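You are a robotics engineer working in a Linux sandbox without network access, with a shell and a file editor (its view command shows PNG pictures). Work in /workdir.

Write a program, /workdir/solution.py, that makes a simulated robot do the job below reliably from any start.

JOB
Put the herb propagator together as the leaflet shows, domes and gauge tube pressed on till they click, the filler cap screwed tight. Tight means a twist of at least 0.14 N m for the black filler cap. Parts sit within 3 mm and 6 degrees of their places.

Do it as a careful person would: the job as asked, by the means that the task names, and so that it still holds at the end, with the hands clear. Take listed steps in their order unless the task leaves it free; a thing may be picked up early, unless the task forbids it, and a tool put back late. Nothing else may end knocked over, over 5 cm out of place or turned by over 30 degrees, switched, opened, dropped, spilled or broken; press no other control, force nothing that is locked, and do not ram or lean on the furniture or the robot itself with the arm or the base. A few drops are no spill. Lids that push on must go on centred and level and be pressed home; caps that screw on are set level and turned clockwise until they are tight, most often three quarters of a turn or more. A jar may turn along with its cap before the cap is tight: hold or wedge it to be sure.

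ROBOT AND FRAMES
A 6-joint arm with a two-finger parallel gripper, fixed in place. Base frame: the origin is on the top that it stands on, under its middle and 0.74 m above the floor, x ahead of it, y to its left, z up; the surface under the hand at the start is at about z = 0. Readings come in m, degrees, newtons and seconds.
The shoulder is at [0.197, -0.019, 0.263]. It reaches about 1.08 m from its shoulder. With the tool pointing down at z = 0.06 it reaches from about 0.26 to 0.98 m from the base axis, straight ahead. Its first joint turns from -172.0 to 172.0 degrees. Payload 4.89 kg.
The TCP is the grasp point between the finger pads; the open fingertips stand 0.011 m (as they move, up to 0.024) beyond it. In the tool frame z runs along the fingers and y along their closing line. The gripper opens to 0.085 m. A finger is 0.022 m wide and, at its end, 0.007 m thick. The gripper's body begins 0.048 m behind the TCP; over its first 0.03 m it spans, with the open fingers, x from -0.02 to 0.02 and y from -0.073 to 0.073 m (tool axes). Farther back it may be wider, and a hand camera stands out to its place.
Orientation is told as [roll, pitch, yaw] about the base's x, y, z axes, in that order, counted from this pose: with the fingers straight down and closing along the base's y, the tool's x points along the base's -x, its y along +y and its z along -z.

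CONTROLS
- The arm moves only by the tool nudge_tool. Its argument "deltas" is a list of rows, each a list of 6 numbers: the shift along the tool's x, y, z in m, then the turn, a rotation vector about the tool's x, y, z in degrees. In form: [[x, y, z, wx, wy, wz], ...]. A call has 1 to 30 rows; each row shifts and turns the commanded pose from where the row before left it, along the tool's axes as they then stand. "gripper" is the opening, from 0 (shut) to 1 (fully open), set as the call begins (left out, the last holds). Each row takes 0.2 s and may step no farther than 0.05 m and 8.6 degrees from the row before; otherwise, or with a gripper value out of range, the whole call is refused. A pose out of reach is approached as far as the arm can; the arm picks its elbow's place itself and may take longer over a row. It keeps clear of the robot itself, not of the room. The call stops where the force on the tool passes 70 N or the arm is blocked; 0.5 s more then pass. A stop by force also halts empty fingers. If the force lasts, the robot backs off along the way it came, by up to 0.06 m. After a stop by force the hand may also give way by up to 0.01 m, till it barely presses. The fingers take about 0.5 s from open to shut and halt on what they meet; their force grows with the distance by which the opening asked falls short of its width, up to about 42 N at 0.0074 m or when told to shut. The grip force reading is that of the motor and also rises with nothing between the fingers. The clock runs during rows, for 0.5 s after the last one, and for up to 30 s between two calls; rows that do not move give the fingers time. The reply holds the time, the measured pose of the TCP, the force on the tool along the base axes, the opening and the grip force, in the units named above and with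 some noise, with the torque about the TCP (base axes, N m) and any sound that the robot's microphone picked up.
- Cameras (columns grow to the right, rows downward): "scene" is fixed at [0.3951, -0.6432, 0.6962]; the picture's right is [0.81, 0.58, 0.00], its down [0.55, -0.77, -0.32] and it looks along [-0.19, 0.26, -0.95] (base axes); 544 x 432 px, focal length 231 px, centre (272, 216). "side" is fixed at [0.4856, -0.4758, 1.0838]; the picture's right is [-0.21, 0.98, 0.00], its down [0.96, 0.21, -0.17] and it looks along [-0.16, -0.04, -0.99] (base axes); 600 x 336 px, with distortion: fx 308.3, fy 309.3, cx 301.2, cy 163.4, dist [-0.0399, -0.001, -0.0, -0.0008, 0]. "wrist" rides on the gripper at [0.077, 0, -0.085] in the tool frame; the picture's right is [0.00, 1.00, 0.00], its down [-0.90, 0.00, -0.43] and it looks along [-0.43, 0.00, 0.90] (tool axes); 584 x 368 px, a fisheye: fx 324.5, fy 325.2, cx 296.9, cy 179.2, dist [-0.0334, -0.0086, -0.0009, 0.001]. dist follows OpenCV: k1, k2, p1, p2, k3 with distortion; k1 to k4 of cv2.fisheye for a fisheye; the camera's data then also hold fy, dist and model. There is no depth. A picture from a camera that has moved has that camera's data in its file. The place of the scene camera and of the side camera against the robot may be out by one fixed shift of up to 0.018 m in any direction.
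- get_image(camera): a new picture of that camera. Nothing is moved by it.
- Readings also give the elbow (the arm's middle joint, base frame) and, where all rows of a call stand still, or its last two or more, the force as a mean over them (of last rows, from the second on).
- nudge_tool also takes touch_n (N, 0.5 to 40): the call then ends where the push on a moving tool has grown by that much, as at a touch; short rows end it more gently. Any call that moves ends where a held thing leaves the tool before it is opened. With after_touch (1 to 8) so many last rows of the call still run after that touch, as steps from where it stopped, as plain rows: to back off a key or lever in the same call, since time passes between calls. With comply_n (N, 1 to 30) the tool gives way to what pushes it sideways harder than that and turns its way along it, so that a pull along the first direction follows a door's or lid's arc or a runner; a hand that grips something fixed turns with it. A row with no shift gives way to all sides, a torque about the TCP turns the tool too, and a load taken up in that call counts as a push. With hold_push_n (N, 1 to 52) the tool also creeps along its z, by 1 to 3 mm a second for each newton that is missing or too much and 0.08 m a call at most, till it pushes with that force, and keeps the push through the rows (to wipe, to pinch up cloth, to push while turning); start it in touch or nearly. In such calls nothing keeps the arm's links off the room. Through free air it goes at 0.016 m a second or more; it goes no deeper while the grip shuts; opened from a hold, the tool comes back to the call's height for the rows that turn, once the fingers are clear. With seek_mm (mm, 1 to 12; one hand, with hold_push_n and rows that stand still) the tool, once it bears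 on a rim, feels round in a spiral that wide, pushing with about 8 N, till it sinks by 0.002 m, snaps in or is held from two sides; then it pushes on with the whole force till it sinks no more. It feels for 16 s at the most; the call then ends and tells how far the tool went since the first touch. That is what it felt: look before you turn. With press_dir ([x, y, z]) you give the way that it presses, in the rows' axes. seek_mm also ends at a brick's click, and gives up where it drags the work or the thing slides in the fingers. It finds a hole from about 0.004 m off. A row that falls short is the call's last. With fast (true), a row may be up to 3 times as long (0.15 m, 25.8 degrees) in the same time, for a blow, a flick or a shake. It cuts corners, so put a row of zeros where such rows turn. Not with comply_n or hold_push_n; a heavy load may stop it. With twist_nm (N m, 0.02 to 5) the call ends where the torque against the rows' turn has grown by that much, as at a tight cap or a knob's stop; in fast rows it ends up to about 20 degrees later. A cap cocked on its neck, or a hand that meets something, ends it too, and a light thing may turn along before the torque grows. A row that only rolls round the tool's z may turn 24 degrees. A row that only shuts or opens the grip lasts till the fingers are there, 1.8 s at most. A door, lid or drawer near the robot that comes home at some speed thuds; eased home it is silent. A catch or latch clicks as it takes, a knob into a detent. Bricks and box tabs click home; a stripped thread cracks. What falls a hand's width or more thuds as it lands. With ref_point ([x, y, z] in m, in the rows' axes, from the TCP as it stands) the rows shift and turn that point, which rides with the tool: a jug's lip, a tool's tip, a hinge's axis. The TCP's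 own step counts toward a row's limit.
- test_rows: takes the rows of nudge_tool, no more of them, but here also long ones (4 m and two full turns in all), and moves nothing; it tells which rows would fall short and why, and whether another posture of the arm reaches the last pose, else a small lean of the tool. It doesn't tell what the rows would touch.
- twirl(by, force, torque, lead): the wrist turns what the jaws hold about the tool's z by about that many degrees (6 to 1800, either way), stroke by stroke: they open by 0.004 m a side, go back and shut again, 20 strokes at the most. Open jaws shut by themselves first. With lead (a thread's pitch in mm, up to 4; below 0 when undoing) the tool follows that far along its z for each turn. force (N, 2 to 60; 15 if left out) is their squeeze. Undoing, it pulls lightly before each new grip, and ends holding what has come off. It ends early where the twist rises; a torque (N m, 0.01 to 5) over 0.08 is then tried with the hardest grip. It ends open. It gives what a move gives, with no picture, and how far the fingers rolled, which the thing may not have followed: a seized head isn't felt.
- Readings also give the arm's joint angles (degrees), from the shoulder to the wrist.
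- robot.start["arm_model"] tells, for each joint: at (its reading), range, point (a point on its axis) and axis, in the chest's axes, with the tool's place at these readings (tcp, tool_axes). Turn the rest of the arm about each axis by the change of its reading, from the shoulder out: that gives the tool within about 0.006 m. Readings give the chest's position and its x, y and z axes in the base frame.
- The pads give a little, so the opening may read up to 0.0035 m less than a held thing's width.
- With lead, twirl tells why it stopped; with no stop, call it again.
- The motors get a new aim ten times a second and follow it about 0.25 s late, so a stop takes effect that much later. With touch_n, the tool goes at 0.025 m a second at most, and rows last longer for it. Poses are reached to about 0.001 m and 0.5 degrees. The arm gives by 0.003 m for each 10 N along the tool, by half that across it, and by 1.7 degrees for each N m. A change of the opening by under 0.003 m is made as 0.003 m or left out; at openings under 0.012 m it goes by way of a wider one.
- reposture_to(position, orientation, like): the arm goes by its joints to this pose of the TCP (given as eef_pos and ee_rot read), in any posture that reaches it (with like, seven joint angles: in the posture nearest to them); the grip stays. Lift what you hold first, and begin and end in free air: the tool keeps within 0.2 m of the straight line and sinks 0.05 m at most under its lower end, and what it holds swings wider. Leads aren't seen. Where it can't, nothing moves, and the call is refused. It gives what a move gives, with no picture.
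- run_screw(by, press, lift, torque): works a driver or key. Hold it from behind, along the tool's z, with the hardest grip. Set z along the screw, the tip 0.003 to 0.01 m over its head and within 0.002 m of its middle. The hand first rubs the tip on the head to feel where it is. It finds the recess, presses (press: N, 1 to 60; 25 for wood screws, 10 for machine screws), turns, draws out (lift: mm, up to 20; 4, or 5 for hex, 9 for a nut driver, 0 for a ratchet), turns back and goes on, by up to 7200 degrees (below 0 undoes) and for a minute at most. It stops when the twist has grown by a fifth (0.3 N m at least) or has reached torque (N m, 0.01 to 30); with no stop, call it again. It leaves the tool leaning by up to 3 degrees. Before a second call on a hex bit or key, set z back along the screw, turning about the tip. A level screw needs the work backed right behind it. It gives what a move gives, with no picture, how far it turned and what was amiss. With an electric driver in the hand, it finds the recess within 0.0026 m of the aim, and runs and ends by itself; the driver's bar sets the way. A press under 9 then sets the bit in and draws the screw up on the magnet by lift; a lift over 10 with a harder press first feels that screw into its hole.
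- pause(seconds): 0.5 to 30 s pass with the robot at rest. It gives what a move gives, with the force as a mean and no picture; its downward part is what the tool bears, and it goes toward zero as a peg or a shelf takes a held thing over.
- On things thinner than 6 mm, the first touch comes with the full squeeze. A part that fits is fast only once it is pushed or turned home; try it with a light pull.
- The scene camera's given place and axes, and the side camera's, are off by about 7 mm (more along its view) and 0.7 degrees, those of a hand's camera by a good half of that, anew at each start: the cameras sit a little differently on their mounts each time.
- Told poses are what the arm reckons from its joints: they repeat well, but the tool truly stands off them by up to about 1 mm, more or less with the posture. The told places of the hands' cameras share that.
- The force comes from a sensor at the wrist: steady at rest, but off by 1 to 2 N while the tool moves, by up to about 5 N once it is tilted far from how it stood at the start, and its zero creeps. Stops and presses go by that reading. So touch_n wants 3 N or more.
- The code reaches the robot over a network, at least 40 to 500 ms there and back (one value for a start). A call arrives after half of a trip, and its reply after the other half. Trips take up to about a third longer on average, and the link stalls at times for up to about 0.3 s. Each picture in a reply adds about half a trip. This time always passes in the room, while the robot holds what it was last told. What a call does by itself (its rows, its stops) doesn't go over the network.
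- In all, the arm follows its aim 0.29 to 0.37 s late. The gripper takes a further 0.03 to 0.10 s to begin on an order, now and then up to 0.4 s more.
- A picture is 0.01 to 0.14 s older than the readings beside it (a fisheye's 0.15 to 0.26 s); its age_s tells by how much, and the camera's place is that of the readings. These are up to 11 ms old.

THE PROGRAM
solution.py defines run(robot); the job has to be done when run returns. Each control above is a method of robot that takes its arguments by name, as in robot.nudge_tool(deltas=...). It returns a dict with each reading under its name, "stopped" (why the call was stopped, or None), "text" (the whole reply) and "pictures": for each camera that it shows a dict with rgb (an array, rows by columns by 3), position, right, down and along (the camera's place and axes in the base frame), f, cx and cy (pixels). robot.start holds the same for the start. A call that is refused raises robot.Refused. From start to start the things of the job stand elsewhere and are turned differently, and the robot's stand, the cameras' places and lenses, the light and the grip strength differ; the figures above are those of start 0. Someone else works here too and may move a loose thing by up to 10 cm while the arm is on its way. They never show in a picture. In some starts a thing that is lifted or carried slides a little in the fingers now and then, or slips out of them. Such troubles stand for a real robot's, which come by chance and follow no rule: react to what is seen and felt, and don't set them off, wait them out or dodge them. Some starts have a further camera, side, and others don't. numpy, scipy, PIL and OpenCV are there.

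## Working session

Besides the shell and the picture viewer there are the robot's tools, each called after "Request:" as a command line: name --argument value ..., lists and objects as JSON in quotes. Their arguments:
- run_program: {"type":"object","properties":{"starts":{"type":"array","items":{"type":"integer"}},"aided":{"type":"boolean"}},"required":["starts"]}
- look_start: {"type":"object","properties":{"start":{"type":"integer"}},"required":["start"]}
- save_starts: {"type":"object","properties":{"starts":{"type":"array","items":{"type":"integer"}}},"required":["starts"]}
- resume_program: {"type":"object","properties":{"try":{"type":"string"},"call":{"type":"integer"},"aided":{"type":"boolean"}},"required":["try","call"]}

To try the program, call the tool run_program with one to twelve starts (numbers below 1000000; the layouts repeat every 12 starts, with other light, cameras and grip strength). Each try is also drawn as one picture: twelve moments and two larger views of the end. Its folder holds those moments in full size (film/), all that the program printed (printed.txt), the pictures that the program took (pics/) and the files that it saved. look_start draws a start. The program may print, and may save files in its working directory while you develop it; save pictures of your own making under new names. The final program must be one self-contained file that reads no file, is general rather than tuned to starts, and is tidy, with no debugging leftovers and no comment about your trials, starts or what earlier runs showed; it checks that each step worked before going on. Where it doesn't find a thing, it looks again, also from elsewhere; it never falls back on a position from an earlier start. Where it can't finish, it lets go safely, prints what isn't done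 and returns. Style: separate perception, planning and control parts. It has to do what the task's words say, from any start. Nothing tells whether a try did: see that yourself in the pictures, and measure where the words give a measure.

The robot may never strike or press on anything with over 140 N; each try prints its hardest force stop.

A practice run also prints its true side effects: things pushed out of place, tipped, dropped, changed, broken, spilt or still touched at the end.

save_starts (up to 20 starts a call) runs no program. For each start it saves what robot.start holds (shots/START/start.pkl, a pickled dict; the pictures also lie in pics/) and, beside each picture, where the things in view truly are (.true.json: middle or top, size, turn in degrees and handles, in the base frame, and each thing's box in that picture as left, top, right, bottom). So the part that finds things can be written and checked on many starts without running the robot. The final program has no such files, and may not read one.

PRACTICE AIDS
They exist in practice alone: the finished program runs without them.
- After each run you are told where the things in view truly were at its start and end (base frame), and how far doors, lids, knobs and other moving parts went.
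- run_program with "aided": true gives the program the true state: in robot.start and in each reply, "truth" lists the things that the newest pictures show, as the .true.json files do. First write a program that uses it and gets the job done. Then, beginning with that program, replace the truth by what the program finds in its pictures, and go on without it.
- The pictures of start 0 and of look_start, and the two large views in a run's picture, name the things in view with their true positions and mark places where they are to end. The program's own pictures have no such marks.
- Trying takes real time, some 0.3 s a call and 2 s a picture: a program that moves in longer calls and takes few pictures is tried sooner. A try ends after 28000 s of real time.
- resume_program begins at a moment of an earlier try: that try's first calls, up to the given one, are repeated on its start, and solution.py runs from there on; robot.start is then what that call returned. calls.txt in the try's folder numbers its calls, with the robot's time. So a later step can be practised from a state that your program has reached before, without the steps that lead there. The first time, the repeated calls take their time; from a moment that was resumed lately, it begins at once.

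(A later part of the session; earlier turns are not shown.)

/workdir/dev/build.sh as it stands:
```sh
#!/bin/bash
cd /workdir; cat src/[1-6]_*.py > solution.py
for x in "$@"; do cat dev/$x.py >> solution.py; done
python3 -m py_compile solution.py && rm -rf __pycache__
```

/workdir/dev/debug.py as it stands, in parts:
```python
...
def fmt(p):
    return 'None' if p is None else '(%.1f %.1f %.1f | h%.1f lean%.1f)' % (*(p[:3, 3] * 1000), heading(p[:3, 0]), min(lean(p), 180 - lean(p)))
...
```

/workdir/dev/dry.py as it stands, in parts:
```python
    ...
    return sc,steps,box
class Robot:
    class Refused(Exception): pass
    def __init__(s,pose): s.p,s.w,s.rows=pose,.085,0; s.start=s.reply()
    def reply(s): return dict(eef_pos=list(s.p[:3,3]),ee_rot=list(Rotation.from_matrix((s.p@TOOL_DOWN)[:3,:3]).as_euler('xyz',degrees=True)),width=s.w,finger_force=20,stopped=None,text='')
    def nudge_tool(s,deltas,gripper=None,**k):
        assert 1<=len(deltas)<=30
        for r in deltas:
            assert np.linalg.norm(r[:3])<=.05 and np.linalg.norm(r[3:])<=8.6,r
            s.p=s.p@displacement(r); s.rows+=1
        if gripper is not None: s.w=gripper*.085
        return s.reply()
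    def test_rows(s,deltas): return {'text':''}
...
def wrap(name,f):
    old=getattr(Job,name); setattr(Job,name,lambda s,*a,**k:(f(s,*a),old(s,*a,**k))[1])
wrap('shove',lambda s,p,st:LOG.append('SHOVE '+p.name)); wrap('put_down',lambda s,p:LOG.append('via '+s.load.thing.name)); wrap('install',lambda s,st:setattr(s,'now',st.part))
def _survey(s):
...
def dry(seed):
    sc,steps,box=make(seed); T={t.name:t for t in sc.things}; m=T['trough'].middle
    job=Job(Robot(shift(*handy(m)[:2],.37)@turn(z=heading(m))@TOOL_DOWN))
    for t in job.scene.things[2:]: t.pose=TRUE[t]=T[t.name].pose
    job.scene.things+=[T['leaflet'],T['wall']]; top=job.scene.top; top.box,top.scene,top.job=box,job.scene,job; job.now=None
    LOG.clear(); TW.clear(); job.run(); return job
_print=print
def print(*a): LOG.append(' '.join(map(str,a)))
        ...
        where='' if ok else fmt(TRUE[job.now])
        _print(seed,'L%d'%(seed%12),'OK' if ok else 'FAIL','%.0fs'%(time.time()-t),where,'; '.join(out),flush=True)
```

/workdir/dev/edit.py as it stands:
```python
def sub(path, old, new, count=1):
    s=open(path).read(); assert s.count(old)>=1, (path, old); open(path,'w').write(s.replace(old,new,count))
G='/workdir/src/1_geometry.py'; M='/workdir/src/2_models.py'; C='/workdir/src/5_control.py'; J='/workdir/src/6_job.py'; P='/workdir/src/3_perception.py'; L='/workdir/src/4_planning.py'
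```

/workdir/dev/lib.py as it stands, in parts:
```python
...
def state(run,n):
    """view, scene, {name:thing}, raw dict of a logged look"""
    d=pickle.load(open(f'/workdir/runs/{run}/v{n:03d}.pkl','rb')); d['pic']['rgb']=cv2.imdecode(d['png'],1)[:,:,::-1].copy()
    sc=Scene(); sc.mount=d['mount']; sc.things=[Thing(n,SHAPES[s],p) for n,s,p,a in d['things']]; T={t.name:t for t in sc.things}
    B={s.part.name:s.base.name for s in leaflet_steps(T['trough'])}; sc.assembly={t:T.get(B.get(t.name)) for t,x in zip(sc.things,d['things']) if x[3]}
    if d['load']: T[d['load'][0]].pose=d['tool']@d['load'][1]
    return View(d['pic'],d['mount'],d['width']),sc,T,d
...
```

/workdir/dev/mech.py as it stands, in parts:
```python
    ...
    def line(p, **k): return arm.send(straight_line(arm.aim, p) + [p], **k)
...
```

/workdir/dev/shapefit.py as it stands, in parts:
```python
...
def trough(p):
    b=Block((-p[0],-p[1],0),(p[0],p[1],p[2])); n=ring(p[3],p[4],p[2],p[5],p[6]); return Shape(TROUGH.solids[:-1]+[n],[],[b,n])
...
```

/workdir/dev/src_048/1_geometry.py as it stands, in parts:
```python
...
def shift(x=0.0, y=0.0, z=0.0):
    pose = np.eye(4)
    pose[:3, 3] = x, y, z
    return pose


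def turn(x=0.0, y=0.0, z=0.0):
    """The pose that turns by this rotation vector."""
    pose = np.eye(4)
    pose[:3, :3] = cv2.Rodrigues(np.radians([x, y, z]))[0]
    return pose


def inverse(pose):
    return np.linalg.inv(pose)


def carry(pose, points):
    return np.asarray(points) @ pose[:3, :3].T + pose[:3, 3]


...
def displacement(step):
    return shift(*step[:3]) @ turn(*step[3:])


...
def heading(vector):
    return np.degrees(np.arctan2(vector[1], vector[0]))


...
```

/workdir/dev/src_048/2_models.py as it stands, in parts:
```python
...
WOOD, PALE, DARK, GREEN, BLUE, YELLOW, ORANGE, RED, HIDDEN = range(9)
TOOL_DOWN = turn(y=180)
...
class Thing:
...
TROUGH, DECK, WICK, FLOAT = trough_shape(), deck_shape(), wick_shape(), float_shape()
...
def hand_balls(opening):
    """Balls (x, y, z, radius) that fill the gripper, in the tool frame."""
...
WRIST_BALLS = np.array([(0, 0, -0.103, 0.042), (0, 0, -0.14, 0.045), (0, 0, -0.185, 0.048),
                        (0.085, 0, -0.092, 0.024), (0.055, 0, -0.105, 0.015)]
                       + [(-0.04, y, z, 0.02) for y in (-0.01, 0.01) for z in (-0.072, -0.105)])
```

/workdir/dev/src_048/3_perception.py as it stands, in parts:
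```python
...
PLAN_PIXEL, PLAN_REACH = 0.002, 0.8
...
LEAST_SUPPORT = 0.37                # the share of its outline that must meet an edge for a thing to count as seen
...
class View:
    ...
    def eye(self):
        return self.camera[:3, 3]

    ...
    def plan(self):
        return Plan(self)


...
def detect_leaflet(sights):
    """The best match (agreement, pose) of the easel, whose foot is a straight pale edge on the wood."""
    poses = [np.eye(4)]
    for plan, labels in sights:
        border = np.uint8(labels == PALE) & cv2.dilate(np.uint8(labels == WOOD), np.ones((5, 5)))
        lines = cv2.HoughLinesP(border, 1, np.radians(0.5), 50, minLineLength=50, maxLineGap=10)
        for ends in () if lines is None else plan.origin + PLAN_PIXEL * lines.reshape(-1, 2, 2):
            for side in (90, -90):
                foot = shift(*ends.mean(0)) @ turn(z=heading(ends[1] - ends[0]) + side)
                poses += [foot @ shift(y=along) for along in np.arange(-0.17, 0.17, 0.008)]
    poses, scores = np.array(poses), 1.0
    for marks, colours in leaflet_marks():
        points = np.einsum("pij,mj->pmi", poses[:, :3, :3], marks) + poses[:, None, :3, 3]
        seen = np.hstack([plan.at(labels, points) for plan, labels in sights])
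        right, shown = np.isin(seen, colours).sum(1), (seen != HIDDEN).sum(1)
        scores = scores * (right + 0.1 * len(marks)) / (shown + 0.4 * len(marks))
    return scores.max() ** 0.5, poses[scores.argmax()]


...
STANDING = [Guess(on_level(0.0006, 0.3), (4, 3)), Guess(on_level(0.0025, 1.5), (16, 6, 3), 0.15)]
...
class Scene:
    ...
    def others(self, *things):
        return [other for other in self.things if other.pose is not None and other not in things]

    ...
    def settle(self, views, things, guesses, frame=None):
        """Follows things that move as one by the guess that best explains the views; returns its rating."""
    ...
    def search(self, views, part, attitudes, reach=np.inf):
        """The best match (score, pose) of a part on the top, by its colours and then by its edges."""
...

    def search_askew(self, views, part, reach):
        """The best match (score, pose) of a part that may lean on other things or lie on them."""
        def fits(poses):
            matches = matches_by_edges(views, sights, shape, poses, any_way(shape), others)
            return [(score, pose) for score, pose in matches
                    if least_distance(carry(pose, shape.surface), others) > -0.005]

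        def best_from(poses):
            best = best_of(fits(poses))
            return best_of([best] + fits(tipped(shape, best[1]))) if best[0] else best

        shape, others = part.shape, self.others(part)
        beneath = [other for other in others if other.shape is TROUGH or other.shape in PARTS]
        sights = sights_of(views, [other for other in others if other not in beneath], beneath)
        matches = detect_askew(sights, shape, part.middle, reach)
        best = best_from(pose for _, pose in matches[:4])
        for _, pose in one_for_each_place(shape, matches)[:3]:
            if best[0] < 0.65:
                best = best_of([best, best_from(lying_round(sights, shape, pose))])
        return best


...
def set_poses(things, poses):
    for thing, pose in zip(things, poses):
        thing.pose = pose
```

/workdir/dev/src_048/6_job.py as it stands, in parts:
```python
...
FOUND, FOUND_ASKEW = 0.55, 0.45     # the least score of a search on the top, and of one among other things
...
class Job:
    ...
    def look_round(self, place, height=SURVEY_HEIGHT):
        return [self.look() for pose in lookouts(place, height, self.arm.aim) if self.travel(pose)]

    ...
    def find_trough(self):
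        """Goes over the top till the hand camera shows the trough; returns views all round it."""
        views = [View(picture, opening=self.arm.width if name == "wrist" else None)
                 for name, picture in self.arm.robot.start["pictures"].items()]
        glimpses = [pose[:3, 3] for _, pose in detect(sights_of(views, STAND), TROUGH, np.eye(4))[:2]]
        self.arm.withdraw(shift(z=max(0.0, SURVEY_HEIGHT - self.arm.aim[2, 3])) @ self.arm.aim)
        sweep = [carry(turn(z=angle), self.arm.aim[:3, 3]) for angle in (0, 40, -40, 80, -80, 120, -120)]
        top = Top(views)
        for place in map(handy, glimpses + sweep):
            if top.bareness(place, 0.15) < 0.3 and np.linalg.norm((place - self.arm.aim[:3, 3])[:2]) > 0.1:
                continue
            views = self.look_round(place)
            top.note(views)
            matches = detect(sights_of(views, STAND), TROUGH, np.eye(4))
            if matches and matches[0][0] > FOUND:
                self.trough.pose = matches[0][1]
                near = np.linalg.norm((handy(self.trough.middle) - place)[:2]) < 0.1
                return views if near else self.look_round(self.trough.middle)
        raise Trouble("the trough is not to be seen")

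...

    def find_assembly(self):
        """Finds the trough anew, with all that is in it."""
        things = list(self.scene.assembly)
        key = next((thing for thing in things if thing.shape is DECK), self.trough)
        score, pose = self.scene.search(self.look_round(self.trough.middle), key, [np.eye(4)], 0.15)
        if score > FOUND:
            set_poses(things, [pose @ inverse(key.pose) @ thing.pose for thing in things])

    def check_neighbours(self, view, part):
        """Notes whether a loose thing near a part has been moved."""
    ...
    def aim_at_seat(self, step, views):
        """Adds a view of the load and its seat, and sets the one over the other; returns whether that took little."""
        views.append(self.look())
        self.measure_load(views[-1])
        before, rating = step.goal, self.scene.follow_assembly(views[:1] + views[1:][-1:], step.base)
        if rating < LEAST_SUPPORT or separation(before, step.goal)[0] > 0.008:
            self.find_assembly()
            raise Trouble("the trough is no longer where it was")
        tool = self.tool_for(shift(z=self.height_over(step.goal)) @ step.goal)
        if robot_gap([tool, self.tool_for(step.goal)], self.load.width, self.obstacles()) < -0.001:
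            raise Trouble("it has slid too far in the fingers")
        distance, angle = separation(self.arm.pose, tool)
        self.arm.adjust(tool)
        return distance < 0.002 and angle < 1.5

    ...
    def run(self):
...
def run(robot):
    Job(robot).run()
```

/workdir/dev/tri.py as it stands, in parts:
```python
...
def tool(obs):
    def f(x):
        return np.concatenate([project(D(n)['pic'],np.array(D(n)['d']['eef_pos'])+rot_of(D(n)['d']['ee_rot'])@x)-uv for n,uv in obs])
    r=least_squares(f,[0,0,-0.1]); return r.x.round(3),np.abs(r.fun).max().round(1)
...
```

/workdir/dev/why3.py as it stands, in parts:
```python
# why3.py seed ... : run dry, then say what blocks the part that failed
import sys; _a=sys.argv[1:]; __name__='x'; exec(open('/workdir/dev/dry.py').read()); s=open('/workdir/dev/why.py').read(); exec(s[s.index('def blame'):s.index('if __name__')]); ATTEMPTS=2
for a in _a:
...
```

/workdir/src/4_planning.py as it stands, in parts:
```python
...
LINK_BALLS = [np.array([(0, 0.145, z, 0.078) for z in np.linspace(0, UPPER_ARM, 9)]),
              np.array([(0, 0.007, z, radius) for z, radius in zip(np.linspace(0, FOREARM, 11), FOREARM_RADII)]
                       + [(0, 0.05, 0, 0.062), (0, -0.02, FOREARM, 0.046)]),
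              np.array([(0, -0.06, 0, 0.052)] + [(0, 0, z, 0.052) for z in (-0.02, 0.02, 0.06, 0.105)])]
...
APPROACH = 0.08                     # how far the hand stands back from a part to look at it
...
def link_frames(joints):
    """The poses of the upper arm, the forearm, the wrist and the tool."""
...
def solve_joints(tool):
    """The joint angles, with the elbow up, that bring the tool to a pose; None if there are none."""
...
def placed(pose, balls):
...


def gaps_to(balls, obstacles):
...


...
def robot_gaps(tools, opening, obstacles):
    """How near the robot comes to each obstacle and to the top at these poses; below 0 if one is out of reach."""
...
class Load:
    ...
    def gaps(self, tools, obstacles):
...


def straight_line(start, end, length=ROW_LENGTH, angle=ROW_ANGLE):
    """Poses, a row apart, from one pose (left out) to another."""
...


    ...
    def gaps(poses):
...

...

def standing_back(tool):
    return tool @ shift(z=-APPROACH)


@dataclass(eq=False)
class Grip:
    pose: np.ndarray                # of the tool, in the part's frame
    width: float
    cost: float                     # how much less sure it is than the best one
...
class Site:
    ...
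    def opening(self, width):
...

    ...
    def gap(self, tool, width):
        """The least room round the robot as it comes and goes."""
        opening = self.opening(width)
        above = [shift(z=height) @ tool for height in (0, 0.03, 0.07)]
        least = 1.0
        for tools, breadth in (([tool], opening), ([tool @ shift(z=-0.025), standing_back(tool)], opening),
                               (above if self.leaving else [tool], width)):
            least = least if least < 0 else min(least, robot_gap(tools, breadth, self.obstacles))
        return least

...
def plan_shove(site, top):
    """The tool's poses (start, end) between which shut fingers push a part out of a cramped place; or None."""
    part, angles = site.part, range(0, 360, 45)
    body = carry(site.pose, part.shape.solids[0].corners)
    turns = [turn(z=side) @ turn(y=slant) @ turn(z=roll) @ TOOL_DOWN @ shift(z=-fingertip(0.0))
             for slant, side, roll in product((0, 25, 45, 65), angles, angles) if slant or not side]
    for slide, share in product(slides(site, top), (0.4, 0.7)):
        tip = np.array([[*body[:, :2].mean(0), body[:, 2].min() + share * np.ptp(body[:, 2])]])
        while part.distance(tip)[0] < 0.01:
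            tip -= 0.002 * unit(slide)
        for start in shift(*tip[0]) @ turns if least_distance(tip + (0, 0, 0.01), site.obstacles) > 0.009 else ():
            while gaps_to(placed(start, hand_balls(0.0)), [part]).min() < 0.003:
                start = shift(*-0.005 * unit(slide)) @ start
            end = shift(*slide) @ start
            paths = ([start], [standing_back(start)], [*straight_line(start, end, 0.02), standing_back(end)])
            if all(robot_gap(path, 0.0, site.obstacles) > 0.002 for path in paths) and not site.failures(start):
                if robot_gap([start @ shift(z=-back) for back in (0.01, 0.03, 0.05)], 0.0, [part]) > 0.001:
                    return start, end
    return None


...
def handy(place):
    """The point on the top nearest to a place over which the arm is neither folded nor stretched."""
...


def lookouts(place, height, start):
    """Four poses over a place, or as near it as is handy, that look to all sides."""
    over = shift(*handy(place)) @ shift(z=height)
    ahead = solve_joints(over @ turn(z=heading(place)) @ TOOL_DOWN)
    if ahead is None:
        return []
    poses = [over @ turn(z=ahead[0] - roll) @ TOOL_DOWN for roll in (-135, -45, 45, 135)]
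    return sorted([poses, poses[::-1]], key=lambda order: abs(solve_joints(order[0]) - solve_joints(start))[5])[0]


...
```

```bash
cd /workdir && PYTHONPATH=dev python3 - <<'E'
from edit import *
sub(L,'''    ahead = solve_joints(over @ turn(z=heading(place)) @ TOOL_DOWN)
    if ahead is None:
        return []
    poses = [over @ turn(z=ahead[0] - roll) @ TOOL_DOWN for roll in (-135, -45, 45, 135)]
    return sorted([poses, poses[::-1]], key=lambda order: abs(solve_joints(order[0]) - solve_joints(start))[5])[0]
''','''    ahead, now = solve_joints(over @ turn(z=heading(place)) @ TOOL_DOWN), solve_joints(start)
    if ahead is None:
        return []
    poses = [over @ turn(z=ahead[0] - roll) @ TOOL_DOWN for roll in (-135, -45, 45, 135)]
    return poses if now is None or now[5] < 0 else poses[::-1]
''')
sub(P,'''        for ends in () if lines is None else plan.origin + PLAN_PIXEL * lines.reshape(-1, 2, 2):
''','''        lines = () if lines is None else plan.origin + PLAN_PIXEL * lines.reshape(-1, 2, 2)
        for ends in sorted(lines, key=lambda line: -np.linalg.norm(line[1] - line[0]))[:60]:
''')
sub(J,'''                near = np.linalg.norm((handy(self.trough.middle) - place)[:2]) < 0.1
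                return views if near else self.look_round(self.trough.middle)
''','''                is_near = np.linalg.norm((handy(self.trough.middle) - place)[:2]) < 0.1
                return views if is_near else self.look_round(self.trough.middle) or views
''')
E
python3 - <<'E'
exec(open('/workdir/dev/lib.py').read())
# lookouts order check + hough counts
for a in (-100,-30,40,100):
    p=carry(turn(z=a),(0.55,0,0)); ps=lookouts(p,.37,shift(*p[:2],.3)@turn(z=a+60)@TOOL_DOWN); print([solve_joints(x)[5].round() for x in ps], solve_joints(shift(*p[:2],.3)@turn(z=a+60)@TOOL_DOWN)[5].round())
import glob
for r in sorted(glob.glob('/workdir/runs/048_*')):
    r=r.split('/')[-1]; c=[]
    for n in (1,2,3,4):
        v,sc,T,d=state(r,n); labels=v.plan.labels
        border = np.uint8(labels == PALE) & cv2.dilate(np.uint8(labels == WOOD), np.ones((5, 5)))
        lines = cv2.HoughLinesP(border, 1, np.radians(0.5), 50, minLineLength=50, maxLineGap=10); c.append(0 if lines is None else len(lines))
    print(r,c)
E
cat >> dev/dry.py.audit <<'E'
E
python3 - <<'E'
s=open('/workdir/dev/dry.py').read()
s=s.replace("""            s.p=s.p@displacement(r); s.rows+=1
""","""            q=s.p@displacement(r)
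            if AUDIT and s.job and np.abs(r).max()>1e-6: audit(s.job,straight_line(s.p,q,.012,2.5),s.w if gripper is None else max(s.w,gripper*.085))
            s.p=q; s.rows+=1
""").replace("s.p,s.w,s.rows=pose,.085,0;","s.p,s.w,s.rows,s.job=pose,.085,0,None;")
s=s.replace("class Robot:","""AUDIT=os.environ.get('AUDIT'); WORST={}
def audit(job,tools,w):
    ld=job.load; held=ld and ld.thing; fr=sys._getframe(2); names=[]
    while fr: names.append(fr.f_code.co_name); fr=fr.f_back
    where=next(n for n in names if n in ('travel','reach_round','shove','let_go','lower','line_up','recover','screw_tight','right_wick','give_up','run'))
    obs=[t for t in job.scene.others(held) if not(where in('reach_round','let_go','screw_tight','shove') and np.linalg.norm(t.middle-tools[0][:3,3])<.1+t.shape.radius and (t is job.now or t is job.target))]
    g=robot_gaps(tools,w,obs)
    if g[0]==-1: rows=[('reach',-1)]
    else: rows=[('robot-'+t.name,x) for t,x in zip(obs+[Thing('top',None)],g)]
    if ld:
        obs=[t for t in obs if where=='travel' or t not in job.scene.assembly]
        rows+=[('load-'+t.name,x) for t,x in zip(obs,ld.gaps(tools,obs))]
    for k,x in rows:
        k=where+':'+k+'@'+job.now.name if job.now else k
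        if x<(0.004 if where=='travel' else 0.0): WORST[k]=min(WORST.get(k,1),x)
class Robot:""")
s=s.replace("LOG.clear(); TW.clear(); job.run(); return job","LOG.clear(); TW.clear(); WORST.clear(); job.target=None; job.arm.robot.job=job; job.run(); return job")
s=s.replace("wrap('shove',","wrap('reach_round',lambda s,p,*a:setattr(s,'target',p)); wrap('shove',")
s=s.replace("'; '.join(out),flush=True)","'; '.join(out),*['[%s %.0f]'%(k.replace('dome of the ','d-'),1000*x) for k,x in WORST.items()],flush=True)")
open('/workdir/dev/dry.py','w').write(s)
E
rm dev/dry.py.audit; (AUDIT=1 OMP_NUM_THREADS=1 nohup python3 dev/dry.py 0 12 > /tmp/dry0.txt 2>&1 &); AUDIT=1 OMP_NUM_THREADS=1 python3 dev/dry.py 12 24 > /tmp/dry1.txt 2>&1; sleep 20; cat /tmp/dry0.txt /tmp/dry1.txt | cut -c1-330
```

```text
[np.float64(-135.0), np.float64(-45.0), np.float64(45.0), np.float64(135.0)] -80.0
[np.float64(-135.0), np.float64(-45.0), np.float64(45.0), np.float64(135.0)] -79.0
[np.float64(-135.0), np.float64(-45.0), np.float64(45.0), np.float64(135.0)] -71.0
[np.float64(-135.0), np.float64(-45.0), np.float64(45.0), np.float64(135.0)] -68.0
048_start100 [10, 14, 23, 5]
048_start101 [11, 15, 24, 19]
048_start102 [4, 18, 14, 13]
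048_start103 [10, 24, 24, 27]
048_start104 [20, 33, 23, 21]
048_start105 [7, 18, 21, 26]
048_start106 [14, 18, 21, 13]
048_start107 [8, 14, 16, 15]
048_start96 [8, 19, 22, 20]
048_start97 [9, 23, 17, 13]
048_start98 [13, 6, 15, 20]
048_start99 [13, 10, 18, 17]
0 L0 OK 12s  
1 L1 OK 14s  via wick bar
2 L2 OK 15s  via gauge tube
3 L3 OK 13s  via gauge tube
4 L4 OK 10s  
5 L5 OK 9s  
6 L6 OK 9s  
7 L7 OK 10s  
8 L8 OK 14s   [reach_round:robot-trough@filler cap -5]
9 L9 OK 11s  
10 L10 OK 11s  
11 L11 OK 11s  
12 L0 OK 11s  
13 L1 OK 13s  
14 L2 OK 16s  via gauge tube
15 L3 OK 14s  via gauge tube
16 L4 OK 12s  via gauge tube
17 L5 OK 12s  via wick bar
18 L6 OK 13s  via gauge tube
19 L7 OK 13s  via gauge tube
20 L8 OK 20s  via wick bar; via gauge tube; via d-blue pot
21 L9 OK 17s  via wick bar; via gauge tube
22 L10 OK 13s  via gauge tube
23 L11 OK 10s  
```

```bash
cd /workdir && cat > /tmp/x.py <<'E'
import sys; sys.argv=['x']; __name__='m'
import os; os.environ['AUDIT']='1'
exec(open('/workdir/dev/dry.py').read())
old=Job.reach_round
def rr(s,part,tool,opening):
    if part.name=='filler cap':
        _print(fmt(part.pose),fmt(tool),opening)
        for b in np.arange(0,.081,.01):
            t=tool@shift(z=-b); j=solve_joints(t); up,fo,wr=(placed(f,bb) for f,bb in zip(link_frames(j),LINK_BALLS))
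            _print(round(b,2),[round(1000*gaps_to(x,[s.trough])[0]) for x in (placed(t,hand_balls(round(opening,3))),placed(t,WRIST_BALLS),wr,fo)])
    return old(s,part,tool,opening)
Job.reach_round=rr
dry(8)
E
OMP_NUM_THREADS=1 python3 /tmp/x.py
```

```text
(-33.2 -254.4 0.0 | h-27.6 lean0.0) (-25.7 -261.3 29.2 | h-42.6 lean45.0) 0.053599999999999995
0.0 [87, 24, 44, 146]
0.01 [86, 17, 45, 144]
0.02 [84, 10, 46, 142]
0.03 [83, 3, 47, 140]
0.04 [82, -3, 48, 139]
0.05 [81, -6, 50, 138]
0.06 [81, -3, 52, 137]
0.07 [81, 3, 55, 137]
0.08 [80, 10, 57, 137]
(253.9 -660.0 61.3 | h112.8 lean0.0) (253.9 -660.0 89.5 | h97.8 lean0.0) 0.053599999999999995
0.0 [13, 43, 59, 51]
0.01 [16, 52, 69, 61]
0.02 [23, 61, 79, 71]
0.03 [32, 70, 89, 81]
0.04 [41, 78, 99, 91]
0.05 [51, 51, 109, 101]
0.06 [61, 59, 119, 111]
0.07 [70, 68, 129, 120]
0.08 [80, 77, 139, 130]
```

```bash
cd /workdir && PYTHONPATH=dev python3 - <<'E'
from edit import *
sub(L,'''        opening = self.opening(width)
        above = [shift(z=height) @ tool for height in (0, 0.03, 0.07)]
        least = 1.0
        for tools, breadth in (([tool], opening), ([tool @ shift(z=-0.025), standing_back(tool)], opening),
                               (above if self.leaving else [tool], width)):
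''','''        opening, least = self.opening(width), 1.0
        behind = [tool @ shift(z=-back) for back in np.linspace(0.02, APPROACH, 4)]
        above = [shift(z=height) @ tool for height in np.linspace(0, 0.07, 4 if self.leaving else 1)]
        for tools, breadth in (([tool], opening), (behind, opening), (above, width)):
''')
E
(AUDIT=1 OMP_NUM_THREADS=1 nohup python3 dev/dry.py 0 120 > /tmp/dry0.txt 2>&1 &); (AUDIT=1 OMP_NUM_THREADS=1 nohup python3 dev/dry.py 120 240 > /tmp/dry1.txt 2>&1 &)
cat > dev/mv.py <<'E'

# ---- harness: the trough is believed elsewhere (as if moved), and the cap is undone once
MV = {'done': set(), 'rng': None, 'cap': False}
@wrap(Job, 'line_up')
def _(old, self, step):
    if MV['rng'] is None: MV['rng'] = np.random.default_rng(int(abs(self.arm.robot.start['eef_pos'][0]) * 1e4))
    rng = MV['rng']
    if step.part.name not in MV['done']:
        MV['done'].add(step.part.name)
        if rng.random() < 0.5:
            a, r, h = rng.uniform(0, 6.28), rng.uniform(0.01, 0.1), rng.uniform(-15, 15); c = shift(*self.trough.middle)
            move = shift(r * np.cos(a), r * np.sin(a)) @ c @ turn(z=h) @ inverse(c)
            things = list(self.scene.assembly); set_poses(things, [move @ t.pose for t in things]); print('MOVED', step.part.name, '%.0f %.0f' % (1000 * r, h))
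    return old(self, step)
@wrap(Job, 'screw_tight')
def _(old, self, cap):
    if MV['cap']: return old(self, cap)
    MV['cap'] = True; real = self.arm.twirl; n = [0]
    def fake(angle, torque):
        if angle < 0: return real(angle, torque)
        n[0] += 1
        if n[0] == 1: return real(120, torque)[0], True
        return 3.0, True
    self.arm.twirl = fake
    try: old(self, cap)
    finally: del self.arm.twirl
E
dev/build.sh debug mv
```

```text
(no output)
```

Request:
run_program --starts '[1,3,6,7]' --aided true

```text
start 1: the program ran to its end; ended at 1415 s after 797 calls; force stops 0; side effects: none; picture: runs/049_start1/film.png
truly, at the start (base frame, m): green herb trough middle [0.569, -0.219, 0.035], turned 179.0 degrees; felt wick bar middle [0.874, -0.411, 0.009], turned -84.0 degrees; red float middle [0.247, -0.036, 0.034], turned 143.0 degrees; cream pot deck middle [0.594, -0.361, 0.01], turned -9.0 degrees; orange basil pot middle [0.736, 0.019, 0.033], turned 166.0 degrees; yellow thyme pot middle [0.583, -0.036, 0.033], turned 55.0 degrees; blue mint pot middle [0.808, -0.243, 0.033], turned -23.0 degrees; clear dome middle [0.303, -0.215, 0.031], turned 91.0 degrees; clear dome middle [0.204, -0.202, 0.031], turned -34.0 degrees; clear dome middle [0.176, -0.371, 0.031], turned 80.0 degrees; clear gauge tube middle [0.342, -0.333, 0.013], turned -75.0 degrees; black filler cap middle [0.328, -0.137, 0.008], turned -74.0 degrees
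truly, at the end (base frame, m): green herb trough middle [0.571, -0.218, 0.035], turned 180.0 degrees; felt wick bar middle [0.571, -0.218, 0.015], turned 0.0 degrees; red float middle [0.436, -0.217, 0.04], turned -156.0 degrees; cream pot deck middle [0.542, -0.217, 0.056], turned 180.0 degrees; orange basil pot middle [0.644, -0.218, 0.058], turned 151.0 degrees; yellow thyme pot middle [0.571, -0.218, 0.058], turned 39.0 degrees; blue mint pot middle [0.499, -0.217, 0.058], turned -38.0 degrees; clear dome middle [0.644, -0.218, 0.103], turned 121.0 degrees; clear dome middle [0.571, -0.218, 0.103], turned -20.0 degrees; clear dome middle [0.509, -0.1, 0.031], turned 133.0 degrees; clear gauge tube middle [0.436, -0.217, 0.076], turned 119.0 degrees; black filler cap middle [0.711, -0.219, 0.065], turned -55.0 degrees
MOVED wick bar 23 -10
wick bar: the trough is no longer where it was
MOVED float 45 14
float: the trough is no longer where it was
MOVED pot deck 58 1
pot deck: the trough is no longer where it was
MOVED filler cap 59 10
filler cap: the trough is no longer where it was
filler cap: it does not screw tight
MOVED orange pot 51 -11
orange pot: the trough is no longer where it was
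MOVED blue pot 24 -13
blue pot: the trough is no longer where it was
MOVED dome of the orange pot 54 -4
dome of the orange pot: the trough is no longer where it was
MOVED dome of the blue pot 95 12
dome of the blue pot: the trough is no longer where it was
dome of the blue pot: the trough is no longer where it was
dome of the blue pot: the trough is no longer where it was
dome of the blue pot: the trough is no longer where it was
dome of the blue pot: the trough is no longer where it was
dome of the blue pot: the trough is no longer where it was
dome of the blue pot: the trough is no longer where it was
dome of the blue pot: the trough is no longer where it was
dome of the blue pot: the trough is no longer where it was
dome of the blue pot: the trough is no longer where it was
Stopped: the dome of the blue pot could not be fitted. Not done: dome of the blue pot.

start 3: the program ran to its end; ended at 1177 s after 633 calls; force stops 0; side effects: none; picture: runs/049_start3/film.png
truly, at the start (base frame, m): green herb trough middle [0.395, -0.462, 0.035], turned 172.0 degrees; felt wick bar middle [0.276, -0.853, 0.009], turned -163.0 degrees; red float middle [0.342, -0.167, 0.034], turned -95.0 degrees; cream pot deck middle [0.133, -0.387, 0.01], turned -83.0 degrees; orange basil pot middle [0.154, -0.707, 0.033], turned -4.0 degrees; yellow thyme pot middle [0.376, -0.715, 0.033], turned -101.0 degrees; blue mint pot middle [0.311, -0.604, 0.033], turned 123.0 degrees; clear dome middle [0.3, -0.073, 0.031], turned 144.0 degrees; clear dome middle [0.482, -0.321, 0.031], turned -126.0 degrees; clear dome middle [0.382, -0.306, 0.031], turned 120.0 degrees; clear gauge tube middle [0.283, -0.183, 0.013], turned -6.0 degrees; black filler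 cap middle [0.244, -0.323, 0.008], turned 35.0 degrees; herb propagator leaflet middle [-0.064, -0.47, 0.133], turned 90.0 degrees
truly, at the end (base frame, m): green herb trough middle [0.398, -0.462, 0.035], turned 172.0 degrees; felt wick bar middle [0.398, -0.461, 0.015], turned -7.0 degrees; red float middle [0.263, -0.443, 0.04], turned -93.0 degrees; cream pot deck middle [0.368, -0.458, 0.056], turned 172.0 degrees; orange basil pot middle [0.468, -0.472, 0.058], turned -68.0 degrees; yellow thyme pot middle [0.397, -0.463, 0.058], turned -94.0 degrees; blue mint pot middle [0.326, -0.454, 0.058], turned 125.0 degrees; clear dome middle [0.326, -0.454, 0.103], turned 91.0 degrees; clear dome middle [0.468, -0.472, 0.103], turned -149.0 degrees; clear dome middle [0.397, -0.463, 0.103], turned 113.0 degrees; clear gauge tube middle [0.263, -0.444, 0.076], turned 92.0 degrees; black filler cap middle [0.537, -0.48, 0.065], turned -6.0 degrees; herb propagator leaflet middle [-0.064, -0.47, 0.133], turned 90.0 degrees
MOVED wick bar 50 7
wick bar: the trough is no longer where it was
MOVED float 89 0
float: the trough is no longer where it was
gauge tube: it is no longer where it was
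filler cap: it does not screw tight
MOVED orange pot 63 5
orange pot: the arm stopped on its way (stopped in row 8: the held thing left the tool; the commanded pose is now the measured one)
orange pot: the trough is no longer where it was
The propagator is put together.

start 6: the program ran to its end; ended at 2816 s after 1285 calls; force stops 0; side effects: gr dome2 on the floor; picture: runs/049_start6/film.png
truly, at the start (base frame, m): green herb trough middle [0.548, -0.108, 0.035], turned -152.0 degrees; felt wick bar middle [0.778, -0.499, 0.009], turned 82.0 degrees; red float middle [0.3, -0.383, 0.034], turned -127.0 degrees; cream pot deck middle [0.572, -0.34, 0.01], turned -170.0 degrees; orange basil pot middle [0.921, -0.357, 0.033], turned 12.0 degrees; yellow thyme pot middle [0.778, -0.105, 0.033], turned 14.0 degrees; blue mint pot middle [0.897, -0.207, 0.033], turned 112.0 degrees; clear dome middle [0.284, -0.104, 0.031], turned 15.0 degrees; clear dome middle [0.24, -0.297, 0.031], turned -153.0 degrees; clear dome middle [0.142, -0.276, 0.031], turned -44.0 degrees; clear gauge tube middle [0.38, -0.301, 0.013], turned 74.0 degrees; black filler cap middle [0.201, -0.122, 0.008], turned -73.0 degrees; herb propagator leaflet middle [0.52, -0.564, 0.133], turned -180.0 degrees
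truly, at the end (base frame, m): green herb trough middle [0.549, -0.106, 0.035], turned -152.0 degrees; felt wick bar middle [0.549, -0.106, 0.015], turned -152.0 degrees; red float middle [0.429, -0.17, 0.04], turned -114.0 degrees; cream pot deck middle [0.523, -0.119, 0.056], turned -152.0 degrees; orange basil pot middle [0.611, -0.071, 0.058], turned 16.0 degrees; yellow thyme pot middle [0.548, -0.105, 0.058], turned -5.0 degrees; blue mint pot middle [0.484, -0.139, 0.058], turned 119.0 degrees; clear dome middle [0.611, -0.071, 0.103], turned 28.0 degrees; clear dome middle [0.548, -0.105, 0.103], turned -113.0 degrees; clear dome middle [0.73, -0.213, -0.713], turned 114.0 degrees; clear gauge tube middle [0.429, -0.17, 0.076], turned 93.0 degrees; black filler cap middle [0.672, -0.04, 0.065], turned -114.0 degrees; herb propagator leaflet middle [0.52, -0.564, 0.133], turned -180.0 degrees
MOVED pot deck 68 10
pot deck: the trough is no longer where it was
filler cap: it does not screw tight
orange pot: the arm stopped on its way (stopped in row 7: the held thing left the tool; the commanded pose is now the measured one)
MOVED yellow pot 51 -2
yellow pot: the trough is no longer where it was
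blue pot: the arm stopped on its way (stopped in row 7: the held thing left the tool; the commanded pose is now the measured one)
MOVED dome of the yellow pot 73 0
dome of the yellow pot: the trough is no longer where it was
MOVED dome of the blue pot 43 -4
dome of the blue pot: the trough is no longer where it was
dome of the blue pot: the trough is no longer where it was
dome of the blue pot: the arm stopped on its way (stopped in row 10: the held thing left the tool; the commanded pose is now the measured one)
dome of the blue pot: it is not to be seen
dome of the blue pot: it is not to be seen
dome of the blue pot: it is not to be seen
dome of the blue pot: it is not to be seen
dome of the blue pot: it is not to be seen
dome of the blue pot: it is not to be seen
dome of the blue pot: it is not to be seen
Stopped: the dome of the blue pot could not be fitted. Not done: dome of the blue pot.

start 7: the program ran to its end; ended at 1960 s after 912 calls; force stops 0; side effects: none; picture: runs/049_start7/film.png
truly, at the start (base frame, m): green herb trough middle [0.259, -0.523, 0.035], turned 91.0 degrees; felt wick bar middle [0.053, -0.847, 0.009], turned -61.0 degrees; red float middle [0.2, -0.296, 0.034], turned -106.0 degrees; cream pot deck middle [0.14, -0.52, 0.01], turned 90.0 degrees; orange basil pot middle [0.368, -0.585, 0.033], turned 84.0 degrees; yellow thyme pot middle [0.168, -0.86, 0.033], turned 111.0 degrees; blue mint pot middle [0.418, -0.852, 0.033], turned -3.0 degrees; clear dome middle [0.293, -0.247, 0.031], turned -136.0 degrees; clear dome middle [0.185, -0.171, 0.031], turned 118.0 degrees; clear dome middle [0.437, -0.393, 0.031], turned -146.0 degrees; clear gauge tube middle [0.524, -0.408, 0.013], turned -104.0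 degrees; black filler cap middle [0.109, -0.306, 0.008], turned 169.0 degrees; herb propagator leaflet middle [-0.048, -0.51, 0.133], turned 96.0 degrees
truly, at the end (base frame, m): green herb trough middle [0.26, -0.526, 0.035], turned 91.0 degrees; felt wick bar middle [0.261, -0.525, 0.015], turned 91.0 degrees; red float middle [0.257, -0.39, 0.04], turned -105.0 degrees; cream pot deck middle [0.26, -0.496, 0.056], turned 91.0 degrees; orange basil pot middle [0.262, -0.598, 0.058], turned 25.0 degrees; yellow thyme pot middle [0.261, -0.526, 0.058], turned 113.0 degrees; blue mint pot middle [0.259, -0.454, 0.058], turned -17.0 degrees; clear dome middle [0.262, -0.598, 0.103], turned -150.0 degrees; clear dome middle [0.46, -0.55, 0.031], turned 115.0 degrees; clear dome middle [0.261, -0.526, 0.103], turned -174.0 degrees; clear gauge tube middle [0.257, -0.39, 0.076], turned -104.0 degrees; black filler cap middle [0.263, -0.666, 0.065], turned 166.0 degrees
MOVED wick bar 84 5
wick bar: it cannot be brought to its seat in this grip
wick bar: the trough is no longer where it was
MOVED pot deck 41 3
pot deck: the trough is no longer where it was
MOVED gauge tube 73 7
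gauge tube: the trough is no longer where it was
MOVED filler cap 24 15
filler cap: the trough is no longer where it was
filler cap: it does not screw tight
MOVED orange pot 70 3
orange pot: the trough is no longer where it was
MOVED yellow pot 25 -1
yellow pot: the trough is no longer where it was
MOVED blue pot 30 -15
blue pot: the trough is no longer where it was
MOVED dome of the orange pot 64 -4
dome of the orange pot: the trough is no longer where it was
MOVED dome of the blue pot 54 -10
dome of the blue pot: the trough is no longer where it was
dome of the blue pot: the trough is no longer where it was
dome of the blue pot: the trough is no longer where it was
dome of the blue pot: the trough is no longer where it was
dome of the blue pot: the trough is no longer where it was
dome of the blue pot: the trough is no longer where it was
dome of the blue pot: the trough is no longer where it was
dome of the blue pot: the trough is no longer where it was
dome of the blue pot: the trough is no longer where it was
dome of the blue pot: the trough is no longer where it was
Stopped: the dome of the blue pot could not be fitted. Not done: dome of the blue pot.
```

```bash
cd /workdir && for s in 1 3 6 7; do grep -h "MOVED\|search pot deck\|search trough" runs/049_start$s/log.txt | awk '/MOVED/{printf "\n%s:", $0; next}{printf " %s", ($2=="pot")?$4:$3}' | cut -c1-150; echo; done; grep -n -A22 "MOVED dome of the blue" runs/049_start1/log.txt | cut -c1-150; cat /tmp/dry0.txt /tmp/dry1.txt | grep "\[\|FAIL" | cut -c1-250; wc -l /tmp/dry?.txt
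```

```text
 0.73
!!! MOVED wick bar 23 -10: 0.62
!!! MOVED float 45 14: 0.84 0.74
!!! MOVED pot deck 58 1: 0.72
!!! MOVED filler cap 59 10: 0.67
!!! MOVED orange pot 51 -11: 0.68
!!! MOVED blue pot 24 -13: 0.62
!!! MOVED dome of the orange pot 54 -4: 0.61
!!! MOVED dome of the blue pot 95 12: 0.53 0.51 0.51 0.52 0.52 0.52 0.52 0.52 0.52 0.53

 0.71
!!! MOVED wick bar 50 7: 0.58
!!! MOVED float 89 0: 0.78 0.74
!!! MOVED orange pot 63 5: 0.69

 0.68 0.79
!!! MOVED pot deck 68 10: 0.71
!!! MOVED yellow pot 51 -2: 0.68
!!! MOVED dome of the yellow pot 73 0: 0.60
!!! MOVED dome of the blue pot 43 -4: 0.53 0.53

 0.68
!!! MOVED wick bar 84 5: 0.68 0.75
!!! MOVED pot deck 41 3: 0.57
!!! MOVED gauge tube 73 7: 0.63
!!! MOVED filler cap 24 15: 0.66
!!! MOVED orange pot 70 3: 0.64
!!! MOVED yellow pot 25 -1: 0.64
!!! MOVED blue pot 30 -15: 0.61
!!! MOVED dome of the orange pot 64 -4: 0.58
!!! MOVED dome of the blue pot 54 -10: 0.53 0.53 0.54 0.54 0.54 0.53 0.54 0.54 0.54 0.54

507:!!! MOVED dome of the blue pot 95 12
508-  look 138 (429.9 -294.9 193.8 | h117.3 lean0.5) call 526 t924 real604
509-    INHAND dome of the blue pot moved(tool) [0.4 0.1 0.3] tilt 1 vs 0 w13.7
510-    fit dome blue pot 1 0.89 >0.89 0.0 0.1 -0.3 0.0 -0.0 -0.0 err[0.1 -0.4 0.0] tilt1
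511-    fit trough 11 0.14/0.18 >0.14 -0.0 0.0 0.0 err[-71.9 -62.4 0.1] tilt0
512-  look 139 (499.2 -279.7 370.4 | h-2.5 lean0.3) call 529 t929 real609
513-    INHAND dome of the blue pot moved(tool) [-0.6  0.  -0.1] tilt 0 vs 0 w13.7
514-  look 140 (499.9 -279.9 370.4 | h87.5 lean0.3) call 532 t933 real611
515-    INHAND dome of the blue pot moved(tool) [ 0.4 -0.2 -0.1] tilt 0 vs 0 w13.7
516-  look 141 (499.9 -280.0 370.4 | h177.4 lean0.4) call 535 t937 real614
517-    INHAND dome of the blue pot moved(tool) [ 0.2  0.3 -0.1] tilt 1 vs 0 w13.7
518-  look 142 (499.9 -280.0 370.3 | h-92.6 lean0.5) call 538 t941 real617
519-    INHAND dome of the blue pot moved(tool) [-0.   1.1 -0.2] tilt 1 vs 0 w13.7
520-    search pot deck 0.53 (542.7 -218.6 46.3 | h179.8 lean0.0) err[0.7 -1.6 -0.2] tilt0 6.6s
521-!!! dome of the blue pot: the trough is no longer where it was
522-  look 143 (430.3 -294.2 194.6 | h117.6 lean0.4) call 542 t951 real630
523-    INHAND dome of the blue pot moved(tool) [ 1.  -0.3  0.1] tilt 1 vs 0 w13.7
524-    fit dome blue pot 1 0.89 >0.89 -0.1 -0.0 -0.3 0.0 0.0 -0.0 err[0.5 -0.7 -0.2] tilt1
525-    fit trough 11 0.12/0.18 >0.12 -0.0 0.0 0.0 err[-71.9 -62.4 0.1] tilt0
526-  look 144 (499.2 -279.7 370.7 | h-2.3 lean0.5) call 545 t957 real636
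527-    INHAND dome of the blue pot moved(tool) [-0.7  0.2  0.2] tilt 0 vs 1 w13.7
528-  look 145 (499.7 -279.8 370.7 | h87.5 lean0.2) call 548 t961 real639
529-    INHAND dome of the blue pot moved(tool) [ 0.2 -0.2  0.2] tilt 0 vs 0 w13.7
32 L8 OK 50s  via gauge tube; via d-blue pot [travel:reach@d-blue pot -1000]
45 L9 FAIL 65s (-10.5 -903.7 0.0 | h-93.8 lean0.0) via pot deck; wick bar: it cannot be gripped where it lies; Stopped: the wick bar could not be fitted [recover:reach@wick bar -1000]
61 L1 OK 17s   [travel:robot-pole@gauge tube 1]
76 L4 OK 15s   [travel:robot-wall@gauge tube 2]
80 L8 OK 48s  SHOVE gauge tube; via gauge tube; via d-yellow pot; via d-blue pot [shove:robot-d-yellow pot@gauge tube -12]
97 L1 OK 15s   [travel:robot-trough@gauge tube 2]
160 L4 OK 28s   [travel:robot-pole@d-blue pot 4]
164 L8 FAIL 127s (-91.4 -240.8 0.0 | h121.9 lean0.0) SHOVE gauge tube; via gauge tube; via d-blue pot; filler cap: it cannot be gripped where it lies; Stopped: the filler cap could not be fitted
175 L7 FAIL 53s (-12.2 -250.7 0.0 | h28.8 lean0.0) filler cap: it cannot be gripped where it lies; Stopped: the filler cap could not be fitted
176 L8 FAIL 88s (-119.4 -253.4 0.0 | h-33.5 lean0.0) via gauge tube; via d-blue pot; filler cap: it cannot be gripped where it lies; Stopped: the filler cap could not be fitted
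179 L11 OK 21s  via wick bar; via gauge tube [travel:robot-stand@gauge tube 3]
188 L8 OK 28s  via d-yellow pot [travel:robot-pole@gauge tube 3]
200 L8 OK 63s  via gauge tube; via d-yellow pot; via filler cap; SHOVE d-blue pot; via d-blue pot [shove:robot-gauge tube@d-blue pot -3] [travel:robot-pole@d-blue pot 3]
205 L1 OK 34s  via wick bar [travel:load-trough@gauge tube 2]
 106 /tmp/dry0.txt
  96 /tmp/dry1.txt
 202 total
```

```bash
cd /workdir && PYTHONPATH=dev python3 - <<'E'
from edit import *
sub(J,'''    def find_assembly(self):
        """Finds the trough anew, with all that is in it."""
        things = list(self.scene.assembly)
        key = next((thing for thing in things if thing.shape is DECK), self.trough)
        score, pose = self.scene.search(self.look_round(self.trough.middle), key, [np.eye(4)], 0.15)
        if score > FOUND:
            set_poses(things, [pose @ inverse(key.pose) @ thing.pose for thing in things])

''','')
sub(J,'''            self.find_assembly()
''','''            self.scene.search_assembly(self.look_round(self.trough.middle))
''')
sub(P,'''    def search_askew(self, views, part, reach):''','''    def search_assembly(self, views):
        """Finds the trough anew, with all that is in it: by the deck if that is on, and then by every edge."""
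        things, before = list(self.assembly), [thing.pose for thing in self.assembly]
        key = next((thing for thing in things if thing.shape is DECK), things[0])
        move = self.search(views, key, [np.eye(4)], 0.15)[1] @ inverse(key.pose)
        set_poses(things, [move @ pose for pose in before])
        if self.settle(views, things, STANDING) < LEAST_SUPPORT:
            set_poses(things, before)

    def search_askew(self, views, part, reach):''')
sub(L,'''def standing_back(tool):
    return tool @ shift(z=-APPROACH)
''','''def standing_back(tool):
    return tool @ shift(z=-APPROACH)


def way_back(tool):
    """Poses through which the hand comes to a pose and leaves it."""
    return [tool @ shift(z=-back) for back in np.linspace(0.02, APPROACH, 4)]
''')
sub(L,'''        behind = [tool @ shift(z=-back) for back in np.linspace(0.02, APPROACH, 4)]
''','')
sub(L,'''(behind, opening)''','''(way_back(tool), opening)''')
sub(L,'''            paths = ([start], [standing_back(start)], [*straight_line(start, end, 0.02), standing_back(end)])
''','''            paths = ([start], way_back(start), straight_line(start, end, 0.02), way_back(end))
''')
E
dev/build.sh debug mv; sleep 200; cat /tmp/dry0.txt /tmp/dry1.txt | grep "\[\|FAIL" | cut -c1-250 | tail -n +7 | grep -v "^1[0-9][0-9] L\|^20[05]"; cat /tmp/dry0.txt | grep "^10[0-9].*\(\[\|FAIL\)\|^11[0-9].*\(\[\|FAIL\)" | cut -c1-250;  wc -l /tmp/dry?.txt; grep -n "MOVED dome of the blue" -A3 runs/049_start1/log.txt | head -3 | cut -c1-100
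```

```text
 120 /tmp/dry0.txt
 111 /tmp/dry1.txt
 231 total
507:!!! MOVED dome of the blue pot 95 12
508-  look 138 (429.9 -294.9 193.8 | h117.3 lean0.5) call 526 t924 real604
509-    INHAND dome of the blue pot moved(tool) [0.4 0.1 0.3] tilt 1 vs 0 w13.7
```

Request:
run_program --starts '[1,7]' --aided true

```text
start 1: the program ran to its end; ended at 410 s after 232 calls; force stops 0; side effects: none; picture: runs/050_start1/film.png
truly, at the start (base frame, m): green herb trough middle [0.569, -0.219, 0.035], turned 179.0 degrees; felt wick bar middle [0.874, -0.411, 0.009], turned -84.0 degrees; red float middle [0.247, -0.036, 0.034], turned 143.0 degrees; cream pot deck middle [0.594, -0.361, 0.01], turned -9.0 degrees; orange basil pot middle [0.736, 0.019, 0.033], turned 166.0 degrees; yellow thyme pot middle [0.583, -0.036, 0.033], turned 55.0 degrees; blue mint pot middle [0.808, -0.243, 0.033], turned -23.0 degrees; clear dome middle [0.303, -0.215, 0.031], turned 91.0 degrees; clear dome middle [0.204, -0.202, 0.031], turned -34.0 degrees; clear dome middle [0.176, -0.371, 0.031], turned 80.0 degrees; clear gauge tube middle [0.342, -0.333, 0.013], turned -75.0 degrees; black filler cap middle [0.328, -0.137, 0.008], turned -74.0 degrees
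truly, at the end (base frame, m): green herb trough middle [0.569, -0.219, 0.035], turned 179.0 degrees; felt wick bar middle [0.685, -0.099, 0.009], turned 1.0 degrees; red float middle [0.247, -0.036, 0.034], turned 143.0 degrees; cream pot deck middle [0.594, -0.361, 0.01], turned -9.0 degrees; orange basil pot middle [0.736, 0.019, 0.033], turned 166.0 degrees; yellow thyme pot middle [0.583, -0.036, 0.033], turned 55.0 degrees; blue mint pot middle [0.808, -0.243, 0.033], turned -23.0 degrees; clear dome middle [0.303, -0.215, 0.031], turned 91.0 degrees; clear dome middle [0.204, -0.202, 0.031], turned -34.0 degrees; clear dome middle [0.176, -0.371, 0.031], turned 80.0 degrees; clear gauge tube middle [0.342, -0.333, 0.013], turned -75.0 degrees; black filler cap middle [0.328, -0.137, 0.008], turned -74.0 degrees
MOVED wick bar 23 -10
wick bar: it met something above its seat
wick bar: it met something above its seat
wick bar: it met something above its seat
wick bar: it met something above its seat
wick bar: it met something above its seat
wick bar: it met something above its seat
wick bar: it met something above its seat
wick bar: it met something above its seat
wick bar: it met something above its seat
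wick bar: it met something above its seat
Stopped: the wick bar could not be fitted. Not done: wick bar, float, pot deck, gauge tube, filler cap, orange pot, yellow pot, blue pot, dome of the orange pot, dome of the yellow pot, dome of the blue pot.

start 7: the program ran to its end; ended at 1500 s after 698 calls; force stops 0; side effects: none; picture: runs/050_start7/film.png
truly, at the start (base frame, m): green herb trough middle [0.259, -0.523, 0.035], turned 91.0 degrees; felt wick bar middle [0.053, -0.847, 0.009], turned -61.0 degrees; red float middle [0.2, -0.296, 0.034], turned -106.0 degrees; cream pot deck middle [0.14, -0.52, 0.01], turned 90.0 degrees; orange basil pot middle [0.368, -0.585, 0.033], turned 84.0 degrees; yellow thyme pot middle [0.168, -0.86, 0.033], turned 111.0 degrees; blue mint pot middle [0.418, -0.852, 0.033], turned -3.0 degrees; clear dome middle [0.293, -0.247, 0.031], turned -136.0 degrees; clear dome middle [0.185, -0.171, 0.031], turned 118.0 degrees; clear dome middle [0.437, -0.393, 0.031], turned -146.0 degrees; clear gauge tube middle [0.524, -0.408, 0.013], turned -104.0 degrees; black filler cap middle [0.109, -0.306, 0.008], turned 169.0 degrees; herb propagator leaflet middle [-0.048, -0.51, 0.133], turned 96.0 degrees
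truly, at the end (base frame, m): green herb trough middle [0.26, -0.522, 0.035], turned 91.0 degrees; felt wick bar middle [0.261, -0.521, 0.015], turned 91.0 degrees; red float middle [0.257, -0.386, 0.04], turned -105.0 degrees; cream pot deck middle [0.259, -0.493, 0.056], turned 91.0 degrees; orange basil pot middle [0.263, -0.594, 0.058], turned 25.0 degrees; yellow thyme pot middle [0.261, -0.521, 0.058], turned 113.0 degrees; blue mint pot middle [0.258, -0.448, 0.058], turned -19.0 degrees; clear dome middle [0.263, -0.594, 0.103], turned -150.0 degrees; clear dome middle [0.258, -0.448, 0.103], turned 59.0 degrees; clear dome middle [0.261, -0.521, 0.103], turned -175.0 degrees; clear gauge tube middle [0.257, -0.386, 0.076], turned -102.0 degrees; black filler cap middle [0.264, -0.662, 0.065], turned 152.0 degrees; herb propagator leaflet middle [-0.048, -0.51, 0.133], turned 96.0 degrees
MOVED wick bar 84 5
wick bar: it cannot be brought to its seat in this grip
wick bar: the trough is no longer where it was
MOVED pot deck 41 3
pot deck: the trough is no longer where it was
MOVED gauge tube 73 7
gauge tube: the trough is no longer where it was
filler cap: it is no longer where it was
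MOVED filler cap 24 15
filler cap: the trough is no longer where it was
filler cap: it does not screw tight
MOVED orange pot 70 3
orange pot: the trough is no longer where it was
MOVED yellow pot 25 -1
yellow pot: the trough is no longer where it was
MOVED blue pot 30 -15
blue pot: the trough is no longer where it was
MOVED dome of the orange pot 64 -4
dome of the orange pot: the trough is no longer where it was
MOVED dome of the blue pot 54 -10
dome of the blue pot: the trough is no longer where it was
The propagator is put together.
```

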